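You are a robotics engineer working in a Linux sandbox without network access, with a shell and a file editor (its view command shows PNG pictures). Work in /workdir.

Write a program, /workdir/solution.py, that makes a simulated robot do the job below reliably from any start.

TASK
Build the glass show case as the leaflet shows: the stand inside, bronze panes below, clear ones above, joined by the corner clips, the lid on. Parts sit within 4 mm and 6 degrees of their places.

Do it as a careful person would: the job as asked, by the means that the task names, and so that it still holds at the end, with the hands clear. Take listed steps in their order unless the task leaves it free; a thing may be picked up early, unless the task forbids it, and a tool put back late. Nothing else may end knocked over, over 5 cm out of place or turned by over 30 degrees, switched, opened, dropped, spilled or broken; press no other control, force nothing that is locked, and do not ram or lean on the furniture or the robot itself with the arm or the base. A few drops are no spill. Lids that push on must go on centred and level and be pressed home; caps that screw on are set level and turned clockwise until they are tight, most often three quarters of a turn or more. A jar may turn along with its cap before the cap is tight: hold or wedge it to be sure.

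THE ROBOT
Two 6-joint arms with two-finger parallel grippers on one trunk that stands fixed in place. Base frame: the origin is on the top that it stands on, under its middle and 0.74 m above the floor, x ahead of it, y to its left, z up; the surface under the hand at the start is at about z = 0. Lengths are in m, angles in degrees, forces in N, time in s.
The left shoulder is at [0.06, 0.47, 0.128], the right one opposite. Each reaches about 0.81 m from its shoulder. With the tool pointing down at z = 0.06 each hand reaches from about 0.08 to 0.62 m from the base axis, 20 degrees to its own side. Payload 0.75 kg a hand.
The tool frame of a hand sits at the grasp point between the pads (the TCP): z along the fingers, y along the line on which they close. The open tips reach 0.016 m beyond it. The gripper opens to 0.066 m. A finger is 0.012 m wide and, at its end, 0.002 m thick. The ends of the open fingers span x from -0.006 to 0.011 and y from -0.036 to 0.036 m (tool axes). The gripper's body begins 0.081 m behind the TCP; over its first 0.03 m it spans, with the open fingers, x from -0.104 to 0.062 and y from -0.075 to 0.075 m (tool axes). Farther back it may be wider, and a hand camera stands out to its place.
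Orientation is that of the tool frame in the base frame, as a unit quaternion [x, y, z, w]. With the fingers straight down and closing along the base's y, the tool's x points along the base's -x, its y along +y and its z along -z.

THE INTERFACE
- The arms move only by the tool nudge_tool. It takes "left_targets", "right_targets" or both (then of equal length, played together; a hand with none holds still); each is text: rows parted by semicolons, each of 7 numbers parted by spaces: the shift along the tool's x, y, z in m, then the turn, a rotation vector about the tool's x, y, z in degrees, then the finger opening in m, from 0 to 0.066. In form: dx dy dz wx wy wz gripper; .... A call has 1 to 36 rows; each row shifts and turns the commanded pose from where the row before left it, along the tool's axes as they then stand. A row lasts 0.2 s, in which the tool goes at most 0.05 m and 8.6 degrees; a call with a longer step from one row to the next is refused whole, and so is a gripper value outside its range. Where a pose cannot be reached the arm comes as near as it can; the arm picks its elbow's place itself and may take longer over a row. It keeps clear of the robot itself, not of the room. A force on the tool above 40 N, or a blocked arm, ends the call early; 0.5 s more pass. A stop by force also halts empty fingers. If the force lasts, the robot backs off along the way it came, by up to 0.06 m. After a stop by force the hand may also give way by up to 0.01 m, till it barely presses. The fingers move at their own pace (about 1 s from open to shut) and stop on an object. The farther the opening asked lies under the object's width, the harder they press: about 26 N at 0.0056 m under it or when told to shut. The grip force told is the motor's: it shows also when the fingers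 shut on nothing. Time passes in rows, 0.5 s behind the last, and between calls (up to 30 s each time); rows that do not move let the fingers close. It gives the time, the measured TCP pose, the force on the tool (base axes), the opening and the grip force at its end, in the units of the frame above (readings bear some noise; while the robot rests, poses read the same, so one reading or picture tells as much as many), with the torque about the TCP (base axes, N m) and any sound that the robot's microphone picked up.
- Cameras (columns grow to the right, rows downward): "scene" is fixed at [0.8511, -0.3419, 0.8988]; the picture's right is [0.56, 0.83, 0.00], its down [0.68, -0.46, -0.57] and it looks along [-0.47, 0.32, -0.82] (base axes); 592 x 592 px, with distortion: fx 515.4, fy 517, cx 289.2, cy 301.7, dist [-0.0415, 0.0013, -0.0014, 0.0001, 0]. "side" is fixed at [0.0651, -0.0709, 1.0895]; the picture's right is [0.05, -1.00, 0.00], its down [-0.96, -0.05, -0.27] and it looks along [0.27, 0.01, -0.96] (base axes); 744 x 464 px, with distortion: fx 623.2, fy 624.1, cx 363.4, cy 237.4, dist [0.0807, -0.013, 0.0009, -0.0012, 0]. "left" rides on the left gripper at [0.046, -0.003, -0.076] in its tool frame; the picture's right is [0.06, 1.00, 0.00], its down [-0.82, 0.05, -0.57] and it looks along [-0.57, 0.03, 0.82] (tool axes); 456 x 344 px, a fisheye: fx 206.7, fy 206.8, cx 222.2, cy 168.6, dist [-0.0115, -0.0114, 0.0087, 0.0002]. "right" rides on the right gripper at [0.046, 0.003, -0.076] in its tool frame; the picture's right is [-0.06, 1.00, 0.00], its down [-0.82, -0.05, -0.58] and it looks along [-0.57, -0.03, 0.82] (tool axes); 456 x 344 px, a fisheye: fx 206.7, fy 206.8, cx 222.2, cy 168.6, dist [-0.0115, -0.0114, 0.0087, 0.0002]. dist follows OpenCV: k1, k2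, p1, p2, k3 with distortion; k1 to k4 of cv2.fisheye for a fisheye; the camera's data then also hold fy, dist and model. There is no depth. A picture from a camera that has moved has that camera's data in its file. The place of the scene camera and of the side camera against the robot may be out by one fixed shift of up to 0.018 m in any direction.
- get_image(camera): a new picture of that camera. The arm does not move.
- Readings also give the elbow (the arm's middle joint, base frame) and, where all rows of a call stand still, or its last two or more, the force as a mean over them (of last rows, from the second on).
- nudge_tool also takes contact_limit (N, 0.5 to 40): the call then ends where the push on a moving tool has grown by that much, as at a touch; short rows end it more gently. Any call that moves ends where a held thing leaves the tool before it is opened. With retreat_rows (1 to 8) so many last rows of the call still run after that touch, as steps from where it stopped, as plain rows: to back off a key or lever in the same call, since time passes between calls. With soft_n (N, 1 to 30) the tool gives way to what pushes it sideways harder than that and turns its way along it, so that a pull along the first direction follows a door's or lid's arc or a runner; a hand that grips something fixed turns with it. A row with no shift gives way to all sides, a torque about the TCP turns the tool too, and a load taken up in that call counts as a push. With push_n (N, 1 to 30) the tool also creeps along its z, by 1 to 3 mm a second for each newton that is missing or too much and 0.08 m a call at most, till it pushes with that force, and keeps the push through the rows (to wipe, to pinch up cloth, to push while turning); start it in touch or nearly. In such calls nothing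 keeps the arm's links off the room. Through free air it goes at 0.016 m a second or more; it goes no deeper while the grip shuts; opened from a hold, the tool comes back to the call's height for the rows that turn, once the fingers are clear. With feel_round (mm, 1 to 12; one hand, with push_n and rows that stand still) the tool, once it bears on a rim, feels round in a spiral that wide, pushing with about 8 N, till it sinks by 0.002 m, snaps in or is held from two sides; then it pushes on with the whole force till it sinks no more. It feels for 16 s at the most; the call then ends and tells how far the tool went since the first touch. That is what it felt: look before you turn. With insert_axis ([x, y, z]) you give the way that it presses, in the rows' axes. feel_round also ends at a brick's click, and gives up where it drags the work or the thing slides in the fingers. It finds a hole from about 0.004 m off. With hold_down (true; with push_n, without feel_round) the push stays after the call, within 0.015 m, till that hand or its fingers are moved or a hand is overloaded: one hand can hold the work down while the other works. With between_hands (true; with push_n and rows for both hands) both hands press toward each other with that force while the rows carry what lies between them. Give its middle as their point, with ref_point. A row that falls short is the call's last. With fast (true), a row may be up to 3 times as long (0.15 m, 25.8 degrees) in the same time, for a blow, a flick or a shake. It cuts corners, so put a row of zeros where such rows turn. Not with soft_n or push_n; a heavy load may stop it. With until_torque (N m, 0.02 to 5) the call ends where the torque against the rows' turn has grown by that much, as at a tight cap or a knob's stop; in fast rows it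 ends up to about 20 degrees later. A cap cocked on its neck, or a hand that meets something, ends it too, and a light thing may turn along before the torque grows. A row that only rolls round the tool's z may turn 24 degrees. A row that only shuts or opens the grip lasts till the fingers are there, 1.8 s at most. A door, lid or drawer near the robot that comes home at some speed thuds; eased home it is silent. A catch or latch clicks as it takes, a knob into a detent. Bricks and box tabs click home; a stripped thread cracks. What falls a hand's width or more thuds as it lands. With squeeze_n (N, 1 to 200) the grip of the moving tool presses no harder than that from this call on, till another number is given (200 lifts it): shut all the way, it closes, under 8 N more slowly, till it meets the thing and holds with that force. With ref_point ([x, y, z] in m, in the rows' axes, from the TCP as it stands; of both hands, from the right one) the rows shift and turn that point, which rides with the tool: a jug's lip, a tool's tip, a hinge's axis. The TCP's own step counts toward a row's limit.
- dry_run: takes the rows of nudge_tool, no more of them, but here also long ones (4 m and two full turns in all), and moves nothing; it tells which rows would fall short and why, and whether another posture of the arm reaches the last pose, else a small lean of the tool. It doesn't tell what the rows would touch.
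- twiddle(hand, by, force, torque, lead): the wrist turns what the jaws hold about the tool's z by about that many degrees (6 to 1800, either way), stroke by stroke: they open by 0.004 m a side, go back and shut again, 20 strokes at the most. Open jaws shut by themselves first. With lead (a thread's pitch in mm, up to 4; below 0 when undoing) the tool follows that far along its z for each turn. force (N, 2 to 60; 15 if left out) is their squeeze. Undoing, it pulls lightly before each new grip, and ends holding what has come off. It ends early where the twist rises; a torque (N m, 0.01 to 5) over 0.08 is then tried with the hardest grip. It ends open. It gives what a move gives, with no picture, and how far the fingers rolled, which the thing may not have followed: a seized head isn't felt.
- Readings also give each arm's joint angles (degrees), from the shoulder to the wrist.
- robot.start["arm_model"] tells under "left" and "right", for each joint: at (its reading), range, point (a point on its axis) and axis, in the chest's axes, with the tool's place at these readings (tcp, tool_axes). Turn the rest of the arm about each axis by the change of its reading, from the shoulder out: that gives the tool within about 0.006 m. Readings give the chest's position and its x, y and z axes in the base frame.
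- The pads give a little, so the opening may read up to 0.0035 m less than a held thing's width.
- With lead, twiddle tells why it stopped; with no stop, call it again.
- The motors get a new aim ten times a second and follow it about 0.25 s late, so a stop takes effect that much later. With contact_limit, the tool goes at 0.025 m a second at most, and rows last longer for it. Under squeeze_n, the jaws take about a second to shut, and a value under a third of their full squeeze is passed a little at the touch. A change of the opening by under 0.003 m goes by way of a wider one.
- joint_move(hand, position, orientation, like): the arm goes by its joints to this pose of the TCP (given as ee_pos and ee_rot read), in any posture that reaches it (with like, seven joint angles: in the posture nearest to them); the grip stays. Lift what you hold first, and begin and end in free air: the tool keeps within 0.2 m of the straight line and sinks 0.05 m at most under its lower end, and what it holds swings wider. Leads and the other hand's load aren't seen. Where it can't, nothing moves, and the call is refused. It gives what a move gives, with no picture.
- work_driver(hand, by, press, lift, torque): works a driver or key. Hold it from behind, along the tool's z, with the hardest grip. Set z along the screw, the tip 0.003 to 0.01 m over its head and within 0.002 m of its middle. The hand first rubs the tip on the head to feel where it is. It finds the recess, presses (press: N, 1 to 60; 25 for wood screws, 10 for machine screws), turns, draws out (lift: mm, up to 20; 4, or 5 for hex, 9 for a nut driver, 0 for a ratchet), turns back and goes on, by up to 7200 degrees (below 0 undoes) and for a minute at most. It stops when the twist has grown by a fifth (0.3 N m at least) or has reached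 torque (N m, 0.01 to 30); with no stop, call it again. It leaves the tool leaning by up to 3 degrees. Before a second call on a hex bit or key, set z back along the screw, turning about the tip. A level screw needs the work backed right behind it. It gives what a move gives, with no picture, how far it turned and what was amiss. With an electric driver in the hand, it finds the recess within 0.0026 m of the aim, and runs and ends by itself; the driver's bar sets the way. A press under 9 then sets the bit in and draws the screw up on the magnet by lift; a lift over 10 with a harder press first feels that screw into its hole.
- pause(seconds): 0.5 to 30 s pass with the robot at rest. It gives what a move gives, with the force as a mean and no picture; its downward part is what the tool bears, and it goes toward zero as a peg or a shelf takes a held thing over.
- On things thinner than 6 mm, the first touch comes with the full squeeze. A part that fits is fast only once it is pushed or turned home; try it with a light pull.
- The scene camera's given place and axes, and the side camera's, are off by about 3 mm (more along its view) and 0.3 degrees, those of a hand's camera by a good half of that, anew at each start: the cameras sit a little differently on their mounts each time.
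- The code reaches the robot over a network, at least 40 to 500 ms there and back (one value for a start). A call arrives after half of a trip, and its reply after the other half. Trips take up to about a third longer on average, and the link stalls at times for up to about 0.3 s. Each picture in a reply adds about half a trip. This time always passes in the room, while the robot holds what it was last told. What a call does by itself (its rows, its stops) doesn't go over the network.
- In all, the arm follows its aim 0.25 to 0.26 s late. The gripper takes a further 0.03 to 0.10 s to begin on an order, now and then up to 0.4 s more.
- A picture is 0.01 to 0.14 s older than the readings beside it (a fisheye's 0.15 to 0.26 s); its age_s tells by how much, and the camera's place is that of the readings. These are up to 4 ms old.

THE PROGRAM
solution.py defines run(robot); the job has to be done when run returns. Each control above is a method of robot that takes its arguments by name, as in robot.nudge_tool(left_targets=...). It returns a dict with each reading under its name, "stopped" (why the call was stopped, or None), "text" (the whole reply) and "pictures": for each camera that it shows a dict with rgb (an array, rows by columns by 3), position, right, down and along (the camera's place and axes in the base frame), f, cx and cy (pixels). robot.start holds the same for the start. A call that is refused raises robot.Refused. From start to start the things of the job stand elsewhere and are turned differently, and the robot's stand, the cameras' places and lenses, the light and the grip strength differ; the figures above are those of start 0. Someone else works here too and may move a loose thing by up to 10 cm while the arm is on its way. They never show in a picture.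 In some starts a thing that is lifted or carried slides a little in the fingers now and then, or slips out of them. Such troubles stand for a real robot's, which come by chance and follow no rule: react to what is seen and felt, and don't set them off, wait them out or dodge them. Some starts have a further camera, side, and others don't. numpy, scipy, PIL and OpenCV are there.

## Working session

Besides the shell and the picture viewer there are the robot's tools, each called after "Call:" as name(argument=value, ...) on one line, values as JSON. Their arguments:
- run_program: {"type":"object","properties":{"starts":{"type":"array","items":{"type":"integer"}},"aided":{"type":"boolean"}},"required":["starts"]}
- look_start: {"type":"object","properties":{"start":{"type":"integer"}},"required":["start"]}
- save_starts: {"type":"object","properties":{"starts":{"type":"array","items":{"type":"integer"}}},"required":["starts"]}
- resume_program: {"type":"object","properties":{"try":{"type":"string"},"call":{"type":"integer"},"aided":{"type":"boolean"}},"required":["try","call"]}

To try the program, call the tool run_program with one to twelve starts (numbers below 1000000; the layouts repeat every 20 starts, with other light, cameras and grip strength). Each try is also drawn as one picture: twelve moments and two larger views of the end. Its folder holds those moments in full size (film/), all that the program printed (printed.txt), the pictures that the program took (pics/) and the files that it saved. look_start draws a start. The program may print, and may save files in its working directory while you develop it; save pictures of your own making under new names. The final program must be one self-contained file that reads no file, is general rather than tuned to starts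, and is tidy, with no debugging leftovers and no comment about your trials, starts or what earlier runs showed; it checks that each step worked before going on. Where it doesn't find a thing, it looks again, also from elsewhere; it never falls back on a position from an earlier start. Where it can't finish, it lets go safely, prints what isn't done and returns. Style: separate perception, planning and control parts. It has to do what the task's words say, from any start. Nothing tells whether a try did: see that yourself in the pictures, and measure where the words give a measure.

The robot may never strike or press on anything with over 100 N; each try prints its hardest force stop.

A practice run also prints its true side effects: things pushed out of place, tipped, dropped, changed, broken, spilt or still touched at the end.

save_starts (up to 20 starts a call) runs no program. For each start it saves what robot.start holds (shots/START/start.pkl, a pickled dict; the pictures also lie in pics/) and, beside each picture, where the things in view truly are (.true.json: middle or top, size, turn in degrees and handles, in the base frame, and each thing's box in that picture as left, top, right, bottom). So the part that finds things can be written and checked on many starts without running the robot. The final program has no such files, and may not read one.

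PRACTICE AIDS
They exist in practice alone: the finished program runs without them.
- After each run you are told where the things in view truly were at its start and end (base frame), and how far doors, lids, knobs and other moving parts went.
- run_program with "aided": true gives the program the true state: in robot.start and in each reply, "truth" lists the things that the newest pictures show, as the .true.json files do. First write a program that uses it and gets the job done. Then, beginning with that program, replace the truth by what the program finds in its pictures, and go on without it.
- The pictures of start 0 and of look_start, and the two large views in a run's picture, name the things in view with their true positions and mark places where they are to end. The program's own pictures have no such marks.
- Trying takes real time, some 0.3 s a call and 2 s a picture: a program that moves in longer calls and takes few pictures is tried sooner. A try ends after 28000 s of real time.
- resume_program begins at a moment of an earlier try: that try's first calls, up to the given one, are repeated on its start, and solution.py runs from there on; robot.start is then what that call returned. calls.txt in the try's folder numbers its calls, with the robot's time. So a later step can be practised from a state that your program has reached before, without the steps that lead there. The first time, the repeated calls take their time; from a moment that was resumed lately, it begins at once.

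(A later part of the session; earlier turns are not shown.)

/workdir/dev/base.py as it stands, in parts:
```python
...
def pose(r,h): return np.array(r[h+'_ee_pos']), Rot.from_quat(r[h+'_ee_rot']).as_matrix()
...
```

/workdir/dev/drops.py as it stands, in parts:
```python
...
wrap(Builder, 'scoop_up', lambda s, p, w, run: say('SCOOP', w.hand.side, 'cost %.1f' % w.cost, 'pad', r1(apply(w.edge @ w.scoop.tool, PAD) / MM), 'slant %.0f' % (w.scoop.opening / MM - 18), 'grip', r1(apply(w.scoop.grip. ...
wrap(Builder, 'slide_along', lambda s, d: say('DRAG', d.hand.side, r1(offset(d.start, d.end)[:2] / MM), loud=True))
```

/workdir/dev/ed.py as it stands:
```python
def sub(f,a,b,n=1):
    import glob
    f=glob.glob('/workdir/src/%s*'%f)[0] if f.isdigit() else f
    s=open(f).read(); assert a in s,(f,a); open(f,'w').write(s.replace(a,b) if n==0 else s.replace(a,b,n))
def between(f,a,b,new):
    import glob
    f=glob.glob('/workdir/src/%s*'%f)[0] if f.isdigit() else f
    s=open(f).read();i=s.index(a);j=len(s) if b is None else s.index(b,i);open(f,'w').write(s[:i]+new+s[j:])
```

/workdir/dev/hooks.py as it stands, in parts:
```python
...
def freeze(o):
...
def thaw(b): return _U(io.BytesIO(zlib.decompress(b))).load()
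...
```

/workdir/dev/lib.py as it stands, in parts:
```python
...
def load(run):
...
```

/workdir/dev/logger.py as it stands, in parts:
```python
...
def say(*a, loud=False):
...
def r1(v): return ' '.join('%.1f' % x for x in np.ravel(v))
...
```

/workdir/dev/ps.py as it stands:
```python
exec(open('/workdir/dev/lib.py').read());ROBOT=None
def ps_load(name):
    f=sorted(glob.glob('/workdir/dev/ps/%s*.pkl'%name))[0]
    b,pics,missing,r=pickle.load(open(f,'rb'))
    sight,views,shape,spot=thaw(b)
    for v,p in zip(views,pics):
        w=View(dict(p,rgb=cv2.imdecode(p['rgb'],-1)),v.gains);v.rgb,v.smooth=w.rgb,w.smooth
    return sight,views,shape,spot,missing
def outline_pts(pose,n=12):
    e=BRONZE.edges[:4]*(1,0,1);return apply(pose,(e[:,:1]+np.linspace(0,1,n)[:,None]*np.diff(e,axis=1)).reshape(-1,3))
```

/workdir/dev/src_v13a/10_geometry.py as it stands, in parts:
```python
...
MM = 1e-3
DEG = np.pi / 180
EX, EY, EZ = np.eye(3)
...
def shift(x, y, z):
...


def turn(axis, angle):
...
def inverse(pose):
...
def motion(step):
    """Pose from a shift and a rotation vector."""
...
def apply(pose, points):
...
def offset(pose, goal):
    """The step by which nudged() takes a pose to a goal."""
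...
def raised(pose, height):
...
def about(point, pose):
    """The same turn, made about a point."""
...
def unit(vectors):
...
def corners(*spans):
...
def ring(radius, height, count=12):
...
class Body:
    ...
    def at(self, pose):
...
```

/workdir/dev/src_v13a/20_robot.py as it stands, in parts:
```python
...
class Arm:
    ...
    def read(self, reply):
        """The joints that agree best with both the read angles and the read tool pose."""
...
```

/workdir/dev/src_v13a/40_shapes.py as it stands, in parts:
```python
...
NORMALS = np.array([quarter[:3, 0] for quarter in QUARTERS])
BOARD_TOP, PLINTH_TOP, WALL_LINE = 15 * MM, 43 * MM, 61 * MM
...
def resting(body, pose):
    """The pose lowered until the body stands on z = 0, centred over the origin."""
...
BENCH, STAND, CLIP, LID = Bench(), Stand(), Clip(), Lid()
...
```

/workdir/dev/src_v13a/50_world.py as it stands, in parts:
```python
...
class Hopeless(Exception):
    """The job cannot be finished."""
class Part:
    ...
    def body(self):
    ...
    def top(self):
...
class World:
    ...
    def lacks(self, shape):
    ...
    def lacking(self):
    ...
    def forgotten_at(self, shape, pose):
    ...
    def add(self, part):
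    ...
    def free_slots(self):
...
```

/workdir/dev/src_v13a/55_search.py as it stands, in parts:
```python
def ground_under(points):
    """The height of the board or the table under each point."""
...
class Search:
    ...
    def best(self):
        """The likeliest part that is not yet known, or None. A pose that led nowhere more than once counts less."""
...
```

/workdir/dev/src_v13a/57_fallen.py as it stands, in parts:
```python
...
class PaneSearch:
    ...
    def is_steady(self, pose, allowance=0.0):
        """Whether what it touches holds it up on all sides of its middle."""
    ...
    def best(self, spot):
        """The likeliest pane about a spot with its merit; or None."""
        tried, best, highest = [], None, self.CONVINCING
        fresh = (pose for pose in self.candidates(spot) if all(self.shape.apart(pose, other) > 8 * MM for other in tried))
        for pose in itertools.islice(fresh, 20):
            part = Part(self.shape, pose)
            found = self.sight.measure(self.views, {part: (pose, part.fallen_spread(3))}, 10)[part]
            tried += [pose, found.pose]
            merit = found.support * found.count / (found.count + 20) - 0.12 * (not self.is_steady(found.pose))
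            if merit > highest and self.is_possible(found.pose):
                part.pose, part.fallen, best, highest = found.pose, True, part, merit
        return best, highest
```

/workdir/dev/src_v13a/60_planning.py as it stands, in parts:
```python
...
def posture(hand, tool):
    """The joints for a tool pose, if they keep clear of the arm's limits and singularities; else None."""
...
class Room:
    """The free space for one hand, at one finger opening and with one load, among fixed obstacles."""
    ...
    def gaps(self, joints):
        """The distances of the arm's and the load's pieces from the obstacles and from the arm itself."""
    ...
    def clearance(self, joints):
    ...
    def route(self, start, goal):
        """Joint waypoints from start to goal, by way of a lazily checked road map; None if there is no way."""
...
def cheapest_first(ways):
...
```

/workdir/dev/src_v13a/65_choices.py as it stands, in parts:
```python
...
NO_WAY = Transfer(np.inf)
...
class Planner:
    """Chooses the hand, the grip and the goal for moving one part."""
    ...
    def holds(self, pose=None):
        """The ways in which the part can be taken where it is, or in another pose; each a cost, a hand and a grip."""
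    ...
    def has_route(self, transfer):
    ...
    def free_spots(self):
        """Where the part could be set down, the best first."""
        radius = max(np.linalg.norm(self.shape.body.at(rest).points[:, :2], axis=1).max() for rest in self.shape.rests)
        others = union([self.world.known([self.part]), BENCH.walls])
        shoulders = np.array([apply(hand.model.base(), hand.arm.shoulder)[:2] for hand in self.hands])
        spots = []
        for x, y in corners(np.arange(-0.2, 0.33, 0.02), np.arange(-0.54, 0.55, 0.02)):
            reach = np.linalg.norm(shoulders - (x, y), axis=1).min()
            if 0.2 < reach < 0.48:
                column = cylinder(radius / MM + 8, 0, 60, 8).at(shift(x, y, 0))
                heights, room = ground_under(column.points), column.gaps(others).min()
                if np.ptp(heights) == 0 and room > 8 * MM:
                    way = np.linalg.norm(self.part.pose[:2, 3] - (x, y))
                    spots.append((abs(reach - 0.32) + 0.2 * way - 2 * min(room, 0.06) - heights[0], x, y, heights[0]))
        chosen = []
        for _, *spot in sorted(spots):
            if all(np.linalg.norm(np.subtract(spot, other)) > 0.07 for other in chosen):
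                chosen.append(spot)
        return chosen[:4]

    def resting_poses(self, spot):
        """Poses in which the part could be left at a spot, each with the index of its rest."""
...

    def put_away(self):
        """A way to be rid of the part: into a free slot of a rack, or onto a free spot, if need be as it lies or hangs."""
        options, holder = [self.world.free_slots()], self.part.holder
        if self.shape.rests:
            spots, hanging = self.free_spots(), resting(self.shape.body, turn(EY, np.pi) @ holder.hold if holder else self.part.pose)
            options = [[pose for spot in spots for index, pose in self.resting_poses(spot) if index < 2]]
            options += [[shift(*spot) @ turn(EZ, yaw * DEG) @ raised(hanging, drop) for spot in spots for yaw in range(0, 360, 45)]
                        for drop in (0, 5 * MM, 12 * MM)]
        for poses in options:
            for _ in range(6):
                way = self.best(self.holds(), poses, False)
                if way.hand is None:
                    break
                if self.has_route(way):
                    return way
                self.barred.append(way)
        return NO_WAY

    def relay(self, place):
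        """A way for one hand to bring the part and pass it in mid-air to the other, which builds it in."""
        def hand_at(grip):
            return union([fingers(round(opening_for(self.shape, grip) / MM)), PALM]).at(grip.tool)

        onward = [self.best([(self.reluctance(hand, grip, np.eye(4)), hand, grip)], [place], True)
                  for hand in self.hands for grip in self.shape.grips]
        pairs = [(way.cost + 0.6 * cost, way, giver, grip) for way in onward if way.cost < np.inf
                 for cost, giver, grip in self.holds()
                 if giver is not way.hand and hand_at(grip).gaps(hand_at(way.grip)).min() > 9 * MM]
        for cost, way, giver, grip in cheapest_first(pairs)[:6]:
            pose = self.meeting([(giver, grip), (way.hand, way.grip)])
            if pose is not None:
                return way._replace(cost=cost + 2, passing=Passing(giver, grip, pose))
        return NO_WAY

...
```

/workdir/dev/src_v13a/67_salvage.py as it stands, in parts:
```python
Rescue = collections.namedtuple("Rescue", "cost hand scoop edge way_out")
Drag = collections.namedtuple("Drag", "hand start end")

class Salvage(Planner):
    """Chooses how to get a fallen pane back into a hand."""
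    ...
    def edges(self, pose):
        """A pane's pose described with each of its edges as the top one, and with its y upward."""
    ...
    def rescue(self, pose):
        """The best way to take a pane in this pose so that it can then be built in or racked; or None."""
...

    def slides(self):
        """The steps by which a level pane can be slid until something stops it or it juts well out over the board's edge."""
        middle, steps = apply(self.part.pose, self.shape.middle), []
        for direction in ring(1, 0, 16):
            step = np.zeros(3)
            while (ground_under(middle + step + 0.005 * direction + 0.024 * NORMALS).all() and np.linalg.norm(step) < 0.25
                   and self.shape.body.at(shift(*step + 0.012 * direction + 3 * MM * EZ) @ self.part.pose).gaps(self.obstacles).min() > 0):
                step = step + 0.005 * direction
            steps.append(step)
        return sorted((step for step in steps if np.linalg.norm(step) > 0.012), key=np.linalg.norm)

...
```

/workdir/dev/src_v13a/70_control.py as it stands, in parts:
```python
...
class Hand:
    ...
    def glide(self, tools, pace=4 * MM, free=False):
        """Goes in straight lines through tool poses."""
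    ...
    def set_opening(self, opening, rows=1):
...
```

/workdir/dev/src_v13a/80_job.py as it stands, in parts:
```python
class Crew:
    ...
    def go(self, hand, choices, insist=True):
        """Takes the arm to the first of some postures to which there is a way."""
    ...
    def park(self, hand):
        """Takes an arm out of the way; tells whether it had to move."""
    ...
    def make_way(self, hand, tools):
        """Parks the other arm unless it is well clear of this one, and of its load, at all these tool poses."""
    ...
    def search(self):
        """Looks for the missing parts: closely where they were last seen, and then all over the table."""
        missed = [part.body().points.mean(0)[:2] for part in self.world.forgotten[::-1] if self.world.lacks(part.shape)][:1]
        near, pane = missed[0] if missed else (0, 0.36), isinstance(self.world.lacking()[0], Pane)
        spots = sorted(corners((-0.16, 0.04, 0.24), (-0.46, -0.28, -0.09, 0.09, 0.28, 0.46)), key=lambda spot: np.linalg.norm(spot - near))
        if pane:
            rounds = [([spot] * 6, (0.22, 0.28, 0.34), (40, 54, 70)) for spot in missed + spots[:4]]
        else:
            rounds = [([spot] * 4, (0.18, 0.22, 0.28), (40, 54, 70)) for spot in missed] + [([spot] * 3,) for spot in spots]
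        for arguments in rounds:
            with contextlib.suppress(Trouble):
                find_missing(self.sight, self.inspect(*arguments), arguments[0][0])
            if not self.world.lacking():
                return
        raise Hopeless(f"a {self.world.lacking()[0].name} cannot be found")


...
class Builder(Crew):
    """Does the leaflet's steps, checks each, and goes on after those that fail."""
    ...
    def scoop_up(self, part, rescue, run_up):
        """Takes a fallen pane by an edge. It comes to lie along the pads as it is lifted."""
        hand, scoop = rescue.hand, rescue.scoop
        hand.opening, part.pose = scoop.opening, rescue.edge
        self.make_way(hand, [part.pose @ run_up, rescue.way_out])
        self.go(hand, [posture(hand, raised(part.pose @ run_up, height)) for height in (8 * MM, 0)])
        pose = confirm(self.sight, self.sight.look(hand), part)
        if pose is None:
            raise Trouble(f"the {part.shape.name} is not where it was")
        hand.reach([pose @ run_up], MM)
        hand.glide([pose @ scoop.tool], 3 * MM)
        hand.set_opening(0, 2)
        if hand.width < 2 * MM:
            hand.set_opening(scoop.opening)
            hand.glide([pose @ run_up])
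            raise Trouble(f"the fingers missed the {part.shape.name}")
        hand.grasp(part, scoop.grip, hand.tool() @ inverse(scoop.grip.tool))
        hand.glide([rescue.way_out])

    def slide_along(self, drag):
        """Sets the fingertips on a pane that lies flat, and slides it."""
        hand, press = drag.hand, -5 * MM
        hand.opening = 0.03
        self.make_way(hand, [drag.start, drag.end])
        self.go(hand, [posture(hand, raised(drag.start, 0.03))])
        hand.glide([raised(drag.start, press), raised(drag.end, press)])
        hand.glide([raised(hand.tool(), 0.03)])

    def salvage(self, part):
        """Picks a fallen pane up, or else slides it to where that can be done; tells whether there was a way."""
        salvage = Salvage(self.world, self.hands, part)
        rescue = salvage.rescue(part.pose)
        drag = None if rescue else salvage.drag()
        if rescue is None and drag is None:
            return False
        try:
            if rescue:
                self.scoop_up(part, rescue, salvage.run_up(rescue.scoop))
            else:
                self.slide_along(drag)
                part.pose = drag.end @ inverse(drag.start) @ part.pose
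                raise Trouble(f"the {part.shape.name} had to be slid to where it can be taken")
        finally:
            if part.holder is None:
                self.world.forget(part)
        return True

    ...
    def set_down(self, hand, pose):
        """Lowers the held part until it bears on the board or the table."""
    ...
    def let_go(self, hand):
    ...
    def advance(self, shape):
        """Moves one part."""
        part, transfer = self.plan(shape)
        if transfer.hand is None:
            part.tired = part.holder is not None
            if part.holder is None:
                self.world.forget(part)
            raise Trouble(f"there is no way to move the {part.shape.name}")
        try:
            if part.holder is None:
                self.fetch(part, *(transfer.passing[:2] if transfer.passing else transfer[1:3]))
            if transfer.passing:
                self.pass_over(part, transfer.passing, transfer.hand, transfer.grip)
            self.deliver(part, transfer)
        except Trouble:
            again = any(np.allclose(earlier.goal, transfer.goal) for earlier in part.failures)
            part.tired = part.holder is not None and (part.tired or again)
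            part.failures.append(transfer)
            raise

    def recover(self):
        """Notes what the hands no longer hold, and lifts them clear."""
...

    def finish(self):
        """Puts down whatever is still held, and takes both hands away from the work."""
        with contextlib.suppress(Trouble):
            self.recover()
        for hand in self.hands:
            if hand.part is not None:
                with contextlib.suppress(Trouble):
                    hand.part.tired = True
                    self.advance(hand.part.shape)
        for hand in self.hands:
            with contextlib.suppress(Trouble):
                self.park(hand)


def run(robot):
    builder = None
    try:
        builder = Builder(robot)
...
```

```bash
cd /workdir; cat > /tmp/e.py <<'E'
exec(open('dev/ed.py').read())
sub('80','''        if hand.width < 2 * MM:
            hand.set_opening(scoop.opening)''','''        if not 2 * MM < hand.width < 0.42 * scoop.opening:
            hand.set_opening(scoop.opening)''')
sub('80','''        if transfer.hand is None:
            part.tired = part.holder is not None
''','''        if transfer.hand is None:
            if part.fallen and part.found_again:
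                raise Hopeless(f"a {part.shape.name} lies where the fingers cannot take it")
            part.tired = part.holder is not None
''')
between('80','        missed = [part.body()','        if pane:','''        missed = [part.body().points.mean(0)[:2] for part in self.world.forgotten[::-1] if self.world.lacks(part.shape)]
        near, pane = missed[0] if missed else (0, 0.36), isinstance(self.world.lacking()[0], Pane)
        spots = sorted(corners((-0.16, 0.04, 0.24), (-0.46, -0.28, -0.09, 0.09, 0.28, 0.46)), key=lambda spot: np.linalg.norm(spot - near))
''')
sub('80','for spot in missed + spots[:4]]','for spot in missed[:1] + spots[:2] + missed[:2] + spots[2:6]]')
sub('80','(40, 54, 70)) for spot in missed] +','(40, 54, 70)) for spot in missed[:1]] +')
between('80','    def finish(self):','def run(robot)','''    def abandon(self, hand):
        """Leaves a held part on a free spot, just as it hangs."""
        transfer = Planner(self.world, self.hands, hand.part).lay_down()
        if transfer.hand is not None:
            self.set_down(hand, transfer.goal)
            self.let_go(hand)

    def finish(self):
        """Puts down whatever is still held, and takes both hands away from the work."""
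        with contextlib.suppress(Trouble):
            self.recover()
        for hand in self.hands:
            with contextlib.suppress(Trouble):
                if hand.part is not None:
                    hand.part.tired = True
                    self.advance(hand.part.shape)
            with contextlib.suppress(Trouble):
                if hand.part is not None:
                    self.abandon(hand)
        for hand in self.hands:
            with contextlib.suppress(Trouble):
                self.park(hand)


''')
sub('65','radius = max(np.linalg.norm(self.shape.body.at(rest).points[:, :2], axis=1).max() for rest in self.shape.rests)',
 'radius = max((np.linalg.norm(self.shape.body.at(rest).points[:, :2], axis=1).max() for rest in self.shape.rests), default=0.08)')
between('65','    def put_away(self):','    def relay(','''    def way_to(self, poses):
        """The best way to one of some poses for which there is also a route."""
        for _ in range(6):
            way = self.best(self.holds(), poses, False)
            if way.hand is None or self.has_route(way):
                return way
            self.barred.append(way)
        return NO_WAY

    def lay_down(self):
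        """A way to leave the part on a free spot, just as it lies or hangs."""
        holder, spots = self.part.holder, self.free_spots()
        hanging = resting(self.shape.body, turn(EY, np.pi) @ holder.hold if holder else self.part.pose)
        ways = (self.way_to([shift(*spot) @ turn(EZ, yaw * DEG) @ raised(hanging, drop) for spot in spots for yaw in range(0, 360, 45)])
                for drop in (0, 5 * MM, 12 * MM))
        return next((way for way in ways if way.hand is not None), NO_WAY)

    def put_away(self):
        """A way to be rid of the part: into a free slot of a rack, or onto a free spot."""
        if not self.shape.rests:
            return self.way_to(self.world.free_slots())
        way = self.way_to([pose for spot in self.free_spots() for index, pose in self.resting_poses(spot) if index < 2])
        return self.lay_down() if way.hand is None else way

''')
E
python3 /tmp/e.py; grep -n GHOST dev/t35_*.txt; grep -n "TRUE" dev/t35_*.txt
```

```text
dev/t35_0.txt:12:505_094 GHOST 0.47 err 301 near 186 t 9 [ 114. -177.   70.]
dev/t35_0.txt:16:507_511 GHOST 0.55 err 89 near 212 t 6 [ 108. -163.   75.]
dev/t35_0.txt:18:507_562 GHOST 0.49 err 125 near 213 t 8 [ 145. -179.   73.]
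dev/t35_0.txt:11:503_589 TRUE 0.59 err 0 near 76 t 9 [ 77. 159.  34.]
dev/t35_0.txt:13:507_407 TRUE 0.55 err 1 near 137 t 8 [ -21. -213.   32.]
dev/t35_0.txt:14:507_434 TRUE 0.56 err 1 near 288 t 9 [ -21. -212.   32.]
dev/t35_0.txt:15:507_473 TRUE 0.56 err 0 near 186 t 7 [ -31. -213.   30.]
dev/t35_0.txt:17:507_535 TRUE 0.54 err 1 near 109 t 7 [  32. -136.   38.]
dev/t35_0.txt:23:509_342 TRUE 0.56 err 1 near 93 t 8 [ -12. -168.   33.]
dev/t35_1.txt:3:503_152 TRUE 0.61 err 1 near 235 t 16 [-14. 138.  41.]
dev/t35_1.txt:11:505_082 TRUE 0.67 err 1 near 103 t 7 [-75.  56.  46.]
dev/t35_1.txt:12:507_394 TRUE 0.60 err 1 near 73 t 8 [ -21. -213.   31.]
dev/t35_1.txt:13:507_422 TRUE 0.61 err 1 near 199 t 8 [ -21. -213.   31.]
dev/t35_1.txt:14:507_457 TRUE 0.53 err 0 near 19 t 8 [ -31. -213.   30.]
dev/t35_1.txt:15:507_489 TRUE 0.56 err 1 near 2 t 8 [  32. -136.   38.]
dev/t35_1.txt:17:507_550 TRUE 0.47 err 1 near 161 t 8 [  32. -137.   39.]
dev/t35_1.txt:18:507_574 TRUE 0.55 err 1 near 48 t 9 [  32. -137.   39.]
dev/t35_1.txt:22:509_330 TRUE 0.59 err 2 near 21 t 9 [ -13. -168.   34.]
dev/t35_1.txt:23:509_358 TRUE 0.69 err 1 near 18 t 8 [ -24. -161.   31.]
dev/t35_1.txt:24:509_394 TRUE 0.69 err 0 near 204 t 6 [ -23. -161.   31.]
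```

```bash
cd /workdir; sed -n 1,28p src/40_shapes.py; sed -n 36,75p src/40_shapes.py; grep -n "NO SALVAGE" -B3 runs/027*/trace.txt | grep PANESEARCH | awk '{print $1,$5,$6,$7,$8,$9,$10,$11,$12,$13,$14,$15,$16,$17}' | awk '{k=substr($1,1,18) int($3/10) int($4/10); if(!(k in s)){s[k]=1;print}}' | head -30
```

```text
# ======================================================================================
# The things: their shapes (in mm), their edges as cameras see them, and how they are held and fitted
# ======================================================================================

QUARTERS = [turn(EZ, k * np.pi / 2) for k in range(4)]
NORMALS = np.array([quarter[:3, 0] for quarter in QUARTERS])
BOARD_TOP, PLINTH_TOP, WALL_LINE = 15 * MM, 43 * MM, 61 * MM

Grip = collections.namedtuple("Grip", "tool width")
Scoop = collections.namedtuple("Scoop", "cost grip tool opening way_in")
Entry = collections.namedtuple("Entry", "touch dip path")


def square(reach, height, length=None):
    """The four sides of a square about the z axis, in the order of NORMALS."""
    length = reach if length is None else length
    return np.array([apply(quarter, [(reach, -length, height), (reach, length, height)]) for quarter in QUARTERS]) * MM


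def grips_at(point, closing, approach, tilts, width):
    """Grips on one point, leaning about the closing line, with the camera on either side."""
    ways = [(rot(closing, tilt * DEG) @ approach, side * closing) for tilt in tilts for side in (1, -1)]
    return [Grip(frame(np.c_[np.cross(y, z), y, z], np.array(point) * MM) @ shift(*-PAD), width * MM) for z, y in ways]


def turned_grips(grips, turns):
    return [Grip(pose @ grip.tool, grip.width) for pose in turns for grip in grips]

class Bench:
    """What stays put: the table and what is around it, the board with the plinth and the racks, and the leaflet."""

    BOARD = ((-135, 195), (-420, 420), (0, 15))
    plinth = box((-82, 82), (-82, 82), (15, 43))
    racks = union([box((-12, 149), (132 * side, 218 * side), (15, 31)) for side in (1, -1)])
    leaflet = hull([(x, y, z) for x, z in ((200, 0), (345, 270), (410, 270), (410, 0)) for y in (-570, -95)])
    table = box((-900, 900), (-1200, 1200), (-50, 0))
    walls = union([box((-900, 900), (-800, -608), (0, 1200)), box((420, 600), (-800, 900), (0, 1200)),
                   box((100, 600), (660, 900), (0, 1200))])
    fittings = union([box((-97, 97), (-97, 97), (15, 25)), plinth, racks, leaflet])
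    hiders = union([box(*BOARD), plinth, racks, leaflet])
    ground = union([table, block(*BOARD)])
    body = union([ground, fittings, walls])
    TABLE = np.array([0.385, 0.595])
    RIM = np.array([(195, -420, 15), (195, 420, 15), (-135, 420, 15), (-135, -420, 15)]) * MM

    def marks(self, eye):
        rim = np.stack([self.RIM, np.roll(self.RIM, -1, 0)], 1)
        toward = NORMALS @ eye.point
        far = toward < (self.RIM * NORMALS).sum(1)
        marks = eye.lines(rim[far], NORMALS[far], cue(TAN, 0.4, -0.8))
        far, near = toward < 0.082, toward > 0.09
        marks += eye.lines(square(82, 43)[far], NORMALS[far], BRIGHTER)
        marks += eye.lines(square(82, 43)[near], NORMALS[near], ANY, 0.2)
        marks += eye.lines(square(82, 25, 56)[near], NORMALS[near], BRIGHTER, 0.2)
        marks += eye.lines(square(54.7, 43), NORMALS, cue(GREEN, 1), 0.3)
        marks += eye.lines(square(64.6, 43, 55), NORMALS, BRIGHTER, 0.3)
        return marks + eye.circle(15.2 * MM, PLINTH_TOP, ANY, 0.5)


class Fingers:
    """The two edges of each finger that the hand's own camera sees against the background."""

    EDGES = np.array([[(-3.36, 0.46, 10.9), (-24.25, 6.26, -46.6)], [(8.36, 2.83, 14.4), (14.2, 15.1, -14.3)]]) * MM
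    OUTWARD = np.array([(-1, -1, 0), (0, 1, 1)])

    def __init__(self, width):
        self.edges = self.EDGES + EY * width / 2

runs/027_start503/trace.txt-867-497 at 130.4 175.1 85.9 tilt 0 err -0.6 0.1 15.9 truetilt 0 
runs/027_start511/trace.txt-344-204 at 230.7 -484.2 59.5 tilt 29 err 239.7 -618.2 19.5 truetilt 90 
runs/027_start511/trace.txt-421-257 at 184.0 -114.3 111.8 tilt 1 err 118.0 -151.3 13.8 truetilt 0 
runs/027_start511/trace.txt-456-280 at 199.0 -350.3 66.6 tilt 5 err 133.0 -387.3 -31.4 truetilt 0 
runs/027_start511/trace.txt-488-300 at 199.7 -220.8 75.1 tilt 1 err 133.7 -257.8 -22.9 truetilt 0 
runs/027_start511/trace.txt-522-323 at 231.6 -451.6 80.7 tilt 29 err 165.6 -488.6 -17.3 truetilt 0 
runs/027_start511/trace.txt-556-345 at 188.3 -336.7 64.8 tilt 12 err 122.3 -373.7 -33.2 truetilt 0 
runs/027_start511/trace.txt-610-378 at 214.9 -81.3 65.4 tilt 19 err 148.9 -118.3 -32.6 truetilt 0 
runs/027_start511/trace.txt-639-393 at 203.8 -231.9 65.3 tilt 5 err 137.8 -268.9 -32.7 truetilt 0 
runs/027_start511/trace.txt-673-415 at 200.9 -324.0 67.0 tilt 3 err 134.9 -361.0 -31.0 truetilt 0 
runs/027_start511/trace.txt-707-437 at 242.2 -467.2 79.1 tilt 30 err 176.2 -504.2 -18.9 truetilt 0 
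runs/027_start511/trace.txt-791-485 at 240.9 -483.0 79.0 tilt 30 err 301.9 -483.0 -3.0 truetilt 0 
runs/027_start511/trace.txt-817-497 at 190.5 -332.2 66.0 tilt 8 err 251.5 -332.2 -16.0 truetilt 0 
runs/027_start511/trace.txt-851-519 at 195.2 -150.1 72.4 tilt 1 err 81.2 -253.1 32.4 truetilt 96 
runs/027_start511/trace.txt-885-542 at 198.7 -314.5 66.3 tilt 1 err 259.7 -314.5 -15.7 truetilt 0 
runs/027_start511/trace.txt-919-564 at 207.3 -187.6 69.7 tilt 10 err 93.3 -290.6 29.7 truetilt 96 
runs/027_start511/trace.txt-952-585 at 182.1 -317.8 74.3 tilt 18 err 243.1 -317.8 -7.7 truetilt 0 
runs/027_start511/trace.txt-986-607 at 195.8 -381.1 67.3 tilt 3 err 256.8 -381.1 -14.7 truetilt 0 
runs/027_start511/trace.txt-1019-629 at 186.7 -263.8 53.7 tilt 17 err 247.7 -263.8 -28.3 truetilt 0 
runs/027_start513/trace.txt-151-70 at -152.9 24.7 14.3 tilt 78 err 0.1 0.7 0.3 truetilt 78 
runs/027_start513/trace.txt-228-122 at 89.9 174.4 60.6 tilt 55 err 0.9 0.4 0.6 truetilt 55 
runs/027_start513/trace.txt-341-196 at 71.4 193.6 34.5 tilt 90 err -0.6 0.6 0.5 truetilt 90 
runs/027_start513/trace.txt-511-302 at -191.4 4.0 43.8 tilt 40 err -38.4 -20.0 29.8 truetilt 78 
runs/027_start514/trace.txt-434-263 at 241.4 -486.9 76.5 tilt 29 err 241.4 -548.9 -5.5 truetilt 90 
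runs/027_start514/trace.txt-488-279 at 35.9 156.7 83.7 tilt 20 err -0.1 -0.3 0.7 truetilt 90 
runs/027_start514/trace.txt-544-299 at 48.1 174.5 85.3 tilt 6 err -2.9 1.5 15.3 truetilt 5 
runs/027_start514/trace.txt-598-317 at 46.9 155.7 86.6 tilt 5 err -1.1 0.7 1.6 truetilt 90 
runs/027_start515/trace.txt-282-140 at 220.0 310.1 14.3 tilt 81 err 1.0 0.1 0.3 truetilt 83 
runs/027_start515/trace.txt-324-156 at 130.8 174.9 83.3 tilt 0 err -0.2 -0.1 13.3 truetilt 0 
runs/027_start515/trace.txt-378-172 at 31.3 158.9 34.4 tilt 85 err -15.7 -16.1 -35.6 truetilt 0 
```

```bash
cd /workdir; cat > /tmp/e.py <<'E'
exec(open('dev/ed.py').read())
sub('67','"Drag", "hand start end"','"Drag", "hand tools"')
between('67','    def slides(self):',None,'''    def fits(self, pose):
        return self.shape.body.at(raised(pose, 3 * MM)).gaps(self.obstacles).min() > 0

    def slides(self):
        """Steps by which a level pane can be slid until something stops it or it juts well out over the board's edge."""
        middle, steps = apply(self.part.pose, self.shape.middle), []
        for direction in ring(1, 0, 16):
            step = np.zeros(3)
            while (ground_under(middle + step + 0.005 * direction + 0.024 * NORMALS).all() and np.linalg.norm(step) < 0.25
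                   and self.fits(shift(*step + 0.012 * direction) @ self.part.pose)):
                step = step + 0.005 * direction
            steps.append(step)
        return [[step] for step in sorted(steps, key=np.linalg.norm) if np.linalg.norm(step) > 0.012]

    def climbs(self):
        """Steps by which a pane that leans on the board's edge can be slid along it, and then up onto the board."""
        middle, normal = apply(self.part.pose, self.shape.middle), self.edges(self.part.pose)[0][:3, 1]
        inset = np.array([30, 30, 0]) * MM
        up = np.clip(middle, BENCH.RIM.min(0) + inset, BENCH.RIM.max(0) - inset) + 2.25 * MM * EZ - middle
        level = shift(*up) @ about(middle, motion(np.r_[0, 0, 0, np.cross(normal, EZ)])) @ self.part.pose
        asides = [along * unit(np.cross(up, EZ)) for along in sorted(np.arange(-0.24, 0.25, 0.03), key=abs)]
        return [[aside, aside + up] for aside in asides if self.fits(shift(*aside + 0.01 * unit(up)) @ level)]

    def drag(self):
        """A way to slide a pane, with the fingertips on it, toward where it can be taken; or None."""
        middle = apply(self.part.pose, self.shape.middle)
        if abs(self.part.pose[2, 1]) < 0.9 or self.part.top() < BOARD_TOP:
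            return None
        leaning = self.part.level() < BOARD_TOP / 2
        tips = [shift(*middle) @ turn(EZ, yaw * DEG) @ turn(EY, (180 - lean) * DEG) @ shift(0, 0, -18.7 * MM)
                for lean in (0, 25) for yaw in range(0, 360, 30)]
        for steps in self.climbs() if leaning else self.slides():
            ways = []
            for hand, tool in itertools.product(self.hands, tips):
                room, tools = Room(hand, self.obstacles, 0.03), [tool] + [shift(*step) @ tool for step in steps]
                path = [posture(hand, raised(each, height)) for each in tools + [shift(*steps[0] / 2) @ tool] for height in (0, 0.03)]
                if all(joints is not None and room.clearance(joints) > 2 * MM for joints in path):
                    ways.append((max(map(awkwardness, path)) + tool[2, 2], Drag(hand, tools)))
            if ways and (leaning or self.rescue(shift(*steps[-1]) @ self.part.pose) is not None):
                return cheapest_first(ways)[0][1]
        return None


''')
between('80','    def slide_along(self, drag):','    def salvage(','''    def slide_along(self, part, drag):
        """Sets the fingertips on a pane that lies about level, and slides it."""
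        hand = drag.hand
        hand.opening = 0.03
        self.make_way(hand, drag.tools)
        self.go(hand, [posture(hand, raised(drag.tools[0], 0.03))])
        hand.glide([raised(tool, -5 * MM) for tool in drag.tools])
        hand.glide([raised(hand.tool(), 0.03)])
        part.pose = drag.tools[-1] @ inverse(drag.tools[0]) @ part.pose

''')
sub('80','''                self.slide_along(drag)
                part.pose = drag.end @ inverse(drag.start) @ part.pose
''','''                self.slide_along(part, drag)
''')
sub('dev/drops.py',"lambda s, d: say('DRAG', d.hand.side, r1(offset(d.start, d.end)[:2] / MM), loud=True)","lambda s, p, d: say('DRAG', d.hand.side, len(d.tools), r1(offset(d.tools[0], d.tools[-1])[:2] / MM), loud=True)")
E
python3 /tmp/e.py; cat dev/t35_0.txt dev/t35_1.txt | awk '{print $2}' | sort | uniq -c; grep -n GHOST dev/t35_*.txt
```

```text
      5 GHOST
     21 TRUE
     34 none
dev/t35_0.txt:12:505_094 GHOST 0.47 err 301 near 186 t 9 [ 114. -177.   70.]
dev/t35_0.txt:16:507_511 GHOST 0.55 err 89 near 212 t 6 [ 108. -163.   75.]
dev/t35_0.txt:18:507_562 GHOST 0.49 err 125 near 213 t 8 [ 145. -179.   73.]
dev/t35_0.txt:28:511_150 GHOST 0.62 err 463 near 414 t 11 [ 200. -279.   53.]
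dev/t35_1.txt:31:511_323 GHOST 0.50 err 345 near 290 t 7 [ 200. -277.   51.]
```

```bash
cd /workdir; sleep 480; cat dev/t35_0.txt dev/t35_1.txt | awk '{print $2}' | sort | uniq -c; pgrep -af t35; cat dev/t35_0.txt dev/t35_1.txt | sort | awk '$2!="none" || $4<130' 
```

```text
     10 GHOST
     73 TRUE
     73 none
503_070 none near 108 t 9
503_152 TRUE 0.61 err 1 near 235 t 16 [-14. 138.  41.]
503_239 none near 30 t 10
503_298 none near 1 t 9
503_323 none near 50 t 8
503_335 none near 45 t 8
503_565 none near 115 t 6
503_589 TRUE 0.59 err 0 near 76 t 9 [ 77. 159.  34.]
505_082 TRUE 0.67 err 1 near 103 t 7 [-75.  56.  46.]
505_094 GHOST 0.47 err 301 near 186 t 9 [ 114. -177.   70.]
507_394 TRUE 0.60 err 1 near 73 t 8 [ -21. -213.   31.]
507_407 TRUE 0.55 err 1 near 137 t 8 [ -21. -213.   32.]
507_422 TRUE 0.61 err 1 near 199 t 8 [ -21. -213.   31.]
507_434 TRUE 0.56 err 1 near 288 t 9 [ -21. -212.   32.]
507_457 TRUE 0.53 err 0 near 19 t 8 [ -31. -213.   30.]
507_473 TRUE 0.56 err 0 near 186 t 7 [ -31. -213.   30.]
507_489 TRUE 0.56 err 1 near 2 t 8 [  32. -136.   38.]
507_511 GHOST 0.55 err 89 near 212 t 6 [ 108. -163.   75.]
507_535 TRUE 0.54 err 1 near 109 t 7 [  32. -136.   38.]
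507_550 TRUE 0.47 err 1 near 161 t 8 [  32. -137.   39.]
507_562 GHOST 0.49 err 125 near 213 t 8 [ 145. -179.   73.]
507_574 TRUE 0.55 err 1 near 48 t 9 [  32. -137.   39.]
509_330 TRUE 0.59 err 2 near 21 t 9 [ -13. -168.   34.]
509_342 TRUE 0.56 err 1 near 93 t 8 [ -12. -168.   33.]
509_358 TRUE 0.69 err 1 near 18 t 8 [ -24. -161.   31.]
509_372 TRUE 0.58 err 1 near 156 t 10 [ -24. -161.   31.]
509_394 TRUE 0.69 err 0 near 204 t 6 [ -23. -161.   31.]
509_410 TRUE 0.64 err 0 near 11 t 10 [ -14. -178.   33.]
509_466 TRUE 0.66 err 1 near 28 t 8 [  15. -170.   33.]
511_071 TRUE 0.50 err 3 near 106 t 8 [ -9. 136.  42.]
511_150 GHOST 0.62 err 463 near 414 t 11 [ 200. -279.   53.]
511_257 TRUE 0.47 err 4 near 39 t 10 [67. 39. 95.]
511_323 GHOST 0.50 err 345 near 290 t 7 [ 200. -277.   51.]
511_542 GHOST 0.49 err 488 near 266 t 9 [ 200. -377.   50.]
513_070 TRUE 0.77 err 1 near 147 t 8 [-153.   24.   15.]
513_122 TRUE 0.61 err 1 near 67 t 7 [ 90. 174.  60.]
513_173 TRUE 0.74 err 0 near 10 t 10 [ 80. 174.  34.]
513_196 TRUE 0.63 err 1 near 43 t 9 [ 71. 194.  35.]
513_278 TRUE 0.70 err 1 near 1 t 8 [-153.   25.   15.]
513_290 TRUE 0.70 err 1 near 1 t 8 [-153.   25.   15.]
513_302 GHOST 0.66 err 36 near 1 t 8 [-189.   24.    6.]
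513_320 TRUE 0.71 err 2 near 66 t 8 [-153.   25.   15.]
514_080 none near 96 t 7
514_097 TRUE 0.56 err 1 near 7 t 8 [-11.  83.  46.]
514_139 TRUE 0.64 err 1 near 121 t 9 [-11.  83.  46.]
514_215 TRUE 0.57 err 1 near 137 t 8 [ 37. 157.  84.]
514_227 none near 67 t 9
515_074 none near 58 t 9
515_140 TRUE 0.76 err 1 near 65 t 8 [220. 310.  14.]
515_156 none near 120 t 8
515_172 GHOST 0.49 err 207 near 154 t 7 [196. 312.  30.]
515_247 none near 19 t 10
515_297 TRUE 0.78 err 1 near 0 t 8 [220. 310.  15.]
515_309 TRUE 0.78 err 0 near 0 t 7 [220. 310.  14.]
515_321 TRUE 0.79 err 0 near 0 t 11 [220. 310.  14.]
516_076 TRUE 0.63 err 1 near 100 t 9 [-2. 91. 45.]
516_130 TRUE 0.63 err 1 near 45 t 13 [  5. -78.  49.]
516_189 none near 46 t 9
516_225 TRUE 0.53 err 1 near 49 t 15 [ 13. 133.  41.]
516_237 TRUE 0.54 err 1 near 52 t 13 [ 13. 133.  41.]
516_314 TRUE 0.69 err 1 near 128 t 10 [160.  13.  19.]
516_347 GHOST 0.50 err 195 near 417 t 9 [ 38. 165.  17.]
516_369 TRUE 0.72 err 1 near 216 t 11 [160.  13.  18.]
516_385 TRUE 0.77 err 1 near 1 t 11 [170.  25.  19.]
516_407 TRUE 0.79 err 0 near 156 t 12 [170.  25.  18.]
518_069 TRUE 0.73 err 2 near 120 t 14 [-134.   -6.   19.]
518_121 TRUE 0.78 err 1 near 172 t 12 [284. 199.   3.]
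518_206 TRUE 0.74 err 1 near 219 t 10 [284. 198.   2.]
518_219 TRUE 0.65 err 3 near 0 t 12 [-134.   -5.   19.]
518_231 TRUE 0.74 err 1 near 87 t 10 [-136.   -6.   18.]
518_243 TRUE 0.79 err 1 near 1 t 8 [284. 199.   3.]
518_255 TRUE 0.64 err 3 near 2 t 12 [-134.   -6.   19.]
518_267 TRUE 0.79 err 0 near 1 t 7 [283. 199.   3.]
518_279 TRUE 0.69 err 1 near 2 t 11 [-137.   -6.   17.]
518_291 TRUE 0.81 err 1 near 0 t 7 [284. 199.   3.]
518_303 TRUE 0.69 err 3 near 2 t 9 [-135.   -6.   20.]
518_315 TRUE 0.60 err 1 near 87 t 9 [-137.   -6.   17.]
518_339 TRUE 0.74 err 2 near 0 t 10 [-135.   -7.   19.]
518_363 TRUE 0.65 err 0 near 2 t 10 [-137.   -6.   18.]
518_423 TRUE 0.67 err 4 near 87 t 8 [-135.   -8.   20.]
519_072 TRUE 0.74 err 1 near 120 t 11 [-66.  58.  46.]
519_132 TRUE 0.72 err 1 near 188 t 10 [-37. 222.  29.]
519_187 TRUE 0.76 err 1 near 90 t 10 [-37. 222.  29.]
519_244 TRUE 0.61 err 1 near 128 t 10 [ 99. 156.  34.]
519_266 none near 24 t 10
519_294 GHOST 0.58 err 11 near 113 t 11 [-31. -49.  81.]
524_074 TRUE 0.77 err 2 near 125 t 13 [-130.  -75.   26.]
524_125 TRUE 0.74 err 1 near 83 t 11 [-131.  -75.   24.]
524_198 none near 109 t 13
524_238 none near 71 t 11
524_253 none near 120 t 11
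524_324 TRUE 0.71 err 1 near 41 t 10 [145. 121.  31.]
524_336 TRUE 0.70 err 1 near 1 t 13 [100. 245.  28.]
524_349 TRUE 0.75 err 2 near 1 t 10 [144. 120.  31.]
524_361 TRUE 0.70 err 1 near 69 t 12 [100. 245.  29.]
524_373 TRUE 0.70 err 1 near 1 t 10 [144. 122.  32.]
524_397 TRUE 0.74 err 1 near 69 t 10 [144. 121.  32.]
524_409 TRUE 0.70 err 2 near 145 t 11 [144. 122.  32.]
524_457 TRUE 0.72 err 1 near 69 t 15 [144. 122.  32.]
```

```bash
cd /workdir; cat > /tmp/e.py <<'E'
exec(open('dev/ed.py').read())
sub('57','''            merit = found.support * found.count / (found.count + 20) - 0.12 * (not self.is_steady(found.pose))
''','''            merit = found.support * found.count / (found.count + 20) - 0.12 * (not self.is_steady(found.pose))
            merit -= 0.05 * len(self.sight.world.forgotten_at(self.shape, found.pose))
''')
sub('57','"""The likeliest pane about a spot with its merit; or None."""','"""The likeliest pane about a spot, or None, and its merit. A pose that has led nowhere counts less."""')
sub('80','if part.fallen and part.found_again:','if part.fallen and len(self.world.forgotten_at(part.shape, part.pose)) > 1:')
E
python3 /tmp/e.py; cat > dev/t37.py <<'E'
exec(open('/workdir/dev/ps.py').read())
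for name in sys.argv[1:]:
    sight,p=thaw(pickle.load(open('dev/ps/%s.found'%name,'rb')));w=sight.world;w.add(p);w.unexplored=[];t=time.time()
    s=Salvage(w,sight.hands,p);r=s.rescue(p.pose);d=None if r else s.drag()
    print(name,(apply(p.pose,p.shape.middle)/MM).round(),'tilt %.0f'%np.degrees(np.arccos(abs(p.pose[2,1]))),'rescue %s %.1f slant %.0f'%(r.hand.side,r.cost,r.scoop.opening/MM-18) if r else ('drag',d.hand.side,[(offset(d.tools[0],x)[:3]/MM).round().tolist() for x in d.tools[1:]]) if d else 'NONE','t %.0f'%(time.time()-t),flush=True)
E
python3 dev/t37.py 513_070 515_140 518_069 518_121 518_279 524_324 524_336 516_314 513_196 514_215 511_071 507_394 507_535 505_082 514_097 503_152 503_589
```

```text
513_070 [-153.   24.   15.] tilt 12 NONE t 17
515_140 [220. 310.  14.] tilt 9 ('drag', 'left', [[0.0, 120.0, 0.0], [-55.0, 120.0, 3.0]]) t 5
518_069 [-134.   -6.   19.] tilt 15 ('drag', 'right', [[0.0, -150.0, 0.0], [29.0, -150.0, -1.0]]) t 12
518_121 [284. 199.   3.] tilt 0 NONE t 6
518_279 [-137.   -6.   17.] tilt 16 ('drag', 'right', [[0.0, -150.0, 0.0], [32.0, -150.0, 1.0]]) t 12
524_324 [145. 121.  31.] tilt 12 rescue left 2.1 slant 30 t 12
524_336 [100. 245.  28.] tilt 11 NONE t 40
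516_314 [160.  13.  19.] tilt 0 ('drag', 'right', [[11.0, 11.0, 0.0]]) t 15
513_196 [ 71. 194.  35.] tilt 0 rescue left 3.1 slant 30 t 9
514_215 [ 37. 157.  84.] tilt 70 rescue left 1.2 slant 15 t 7
511_071 [ -9. 136.  42.] tilt 8 rescue left 2.0 slant 30 t 15
507_394 [ -21. -213.   31.] tilt 14 ('drag', 'right', [[-19.0, 46.0, 0.0]]) t 28
507_535 [  32. -136.   38.] tilt 8 rescue right 2.4 slant 30 t 10
505_082 [-75.  56.  46.] tilt 1 rescue right 1.7 slant 30 t 12
514_097 [-11.  83.  46.] tilt 10 rescue left 2.6 slant 40 t 10
503_152 [-14. 138.  41.] tilt 6 rescue left 2.6 slant 40 t 10
503_589 [ 77. 159.  34.] tilt 0 rescue right 4.1 slant 40 t 7
```

```bash
cd /workdir; for b in 015 016 017 018 019 020 021 022 023 024 025 026; do n=$(ls -d runs/${b}_* 2>/dev/null | wc -l); echo "$b n=$n: $(grep -H "slipped out" runs/${b}_*/printed.txt 2>/dev/null | sed 's/runs.//; s/.printed.txt:Setback: the//; s/slipped out.*//' | tr '\n' ';')"; done; cat dev/mk.sh; python3 dev/unused.py
```

```text
015 n=1: 
016 n=12: 
017 n=1: 
018 n=12: 
019 n=12: 019_start331 bronze pane ;019_start336 bronze pane ;
020 n=12: 020_start340 clear pane ;020_start352 clear pane ;
021 n=12: 
022 n=12: 022_start400 stand ;022_start406 clear pane ;022_start414 bronze pane ;
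023 n=6: 
024 n=12: 
025 n=12: 025_start340 clear pane ;025_start466 lid ;
026 n=12: 026_start494 bronze pane ;
#!/bin/bash
# usage: mk.sh extra1.py extra2.py ...
cd /workdir; cat src/*.py dev/hooks.py dev/logger.py "$@" > solution.py; python3 -c "
import ast;ast.parse(open('solution.py').read())"
unused []
entry ['attempt']
entry ['attempt']
max line 141 over130 11 lines 2772
triple blanks []
```

```bash
cd /workdir; rm -rf dev/src_v13a; cp -r src dev/src_v13; cat > dev/plan1.py <<'E'
PLAN = [('bronze pane', (0, 2), 'clip'), ('bronze pane', (1, 3), 'clip'), ('bronze pane', (2, 3), 'clip'), ('clear pane', (0,), 'lid'), ('clear pane', (2,), 'lid'), ('clip', (1, 2), 'clear pane')]
Builder.PATIENCE = 12
E
bash dev/mk.sh dev/plan1.py dev/drops.py; df -h /workdir | tail -1; du -sh runs
```

```text
/dev/vda        252G  8.3G   73G  11% /
6.1G	runs
```

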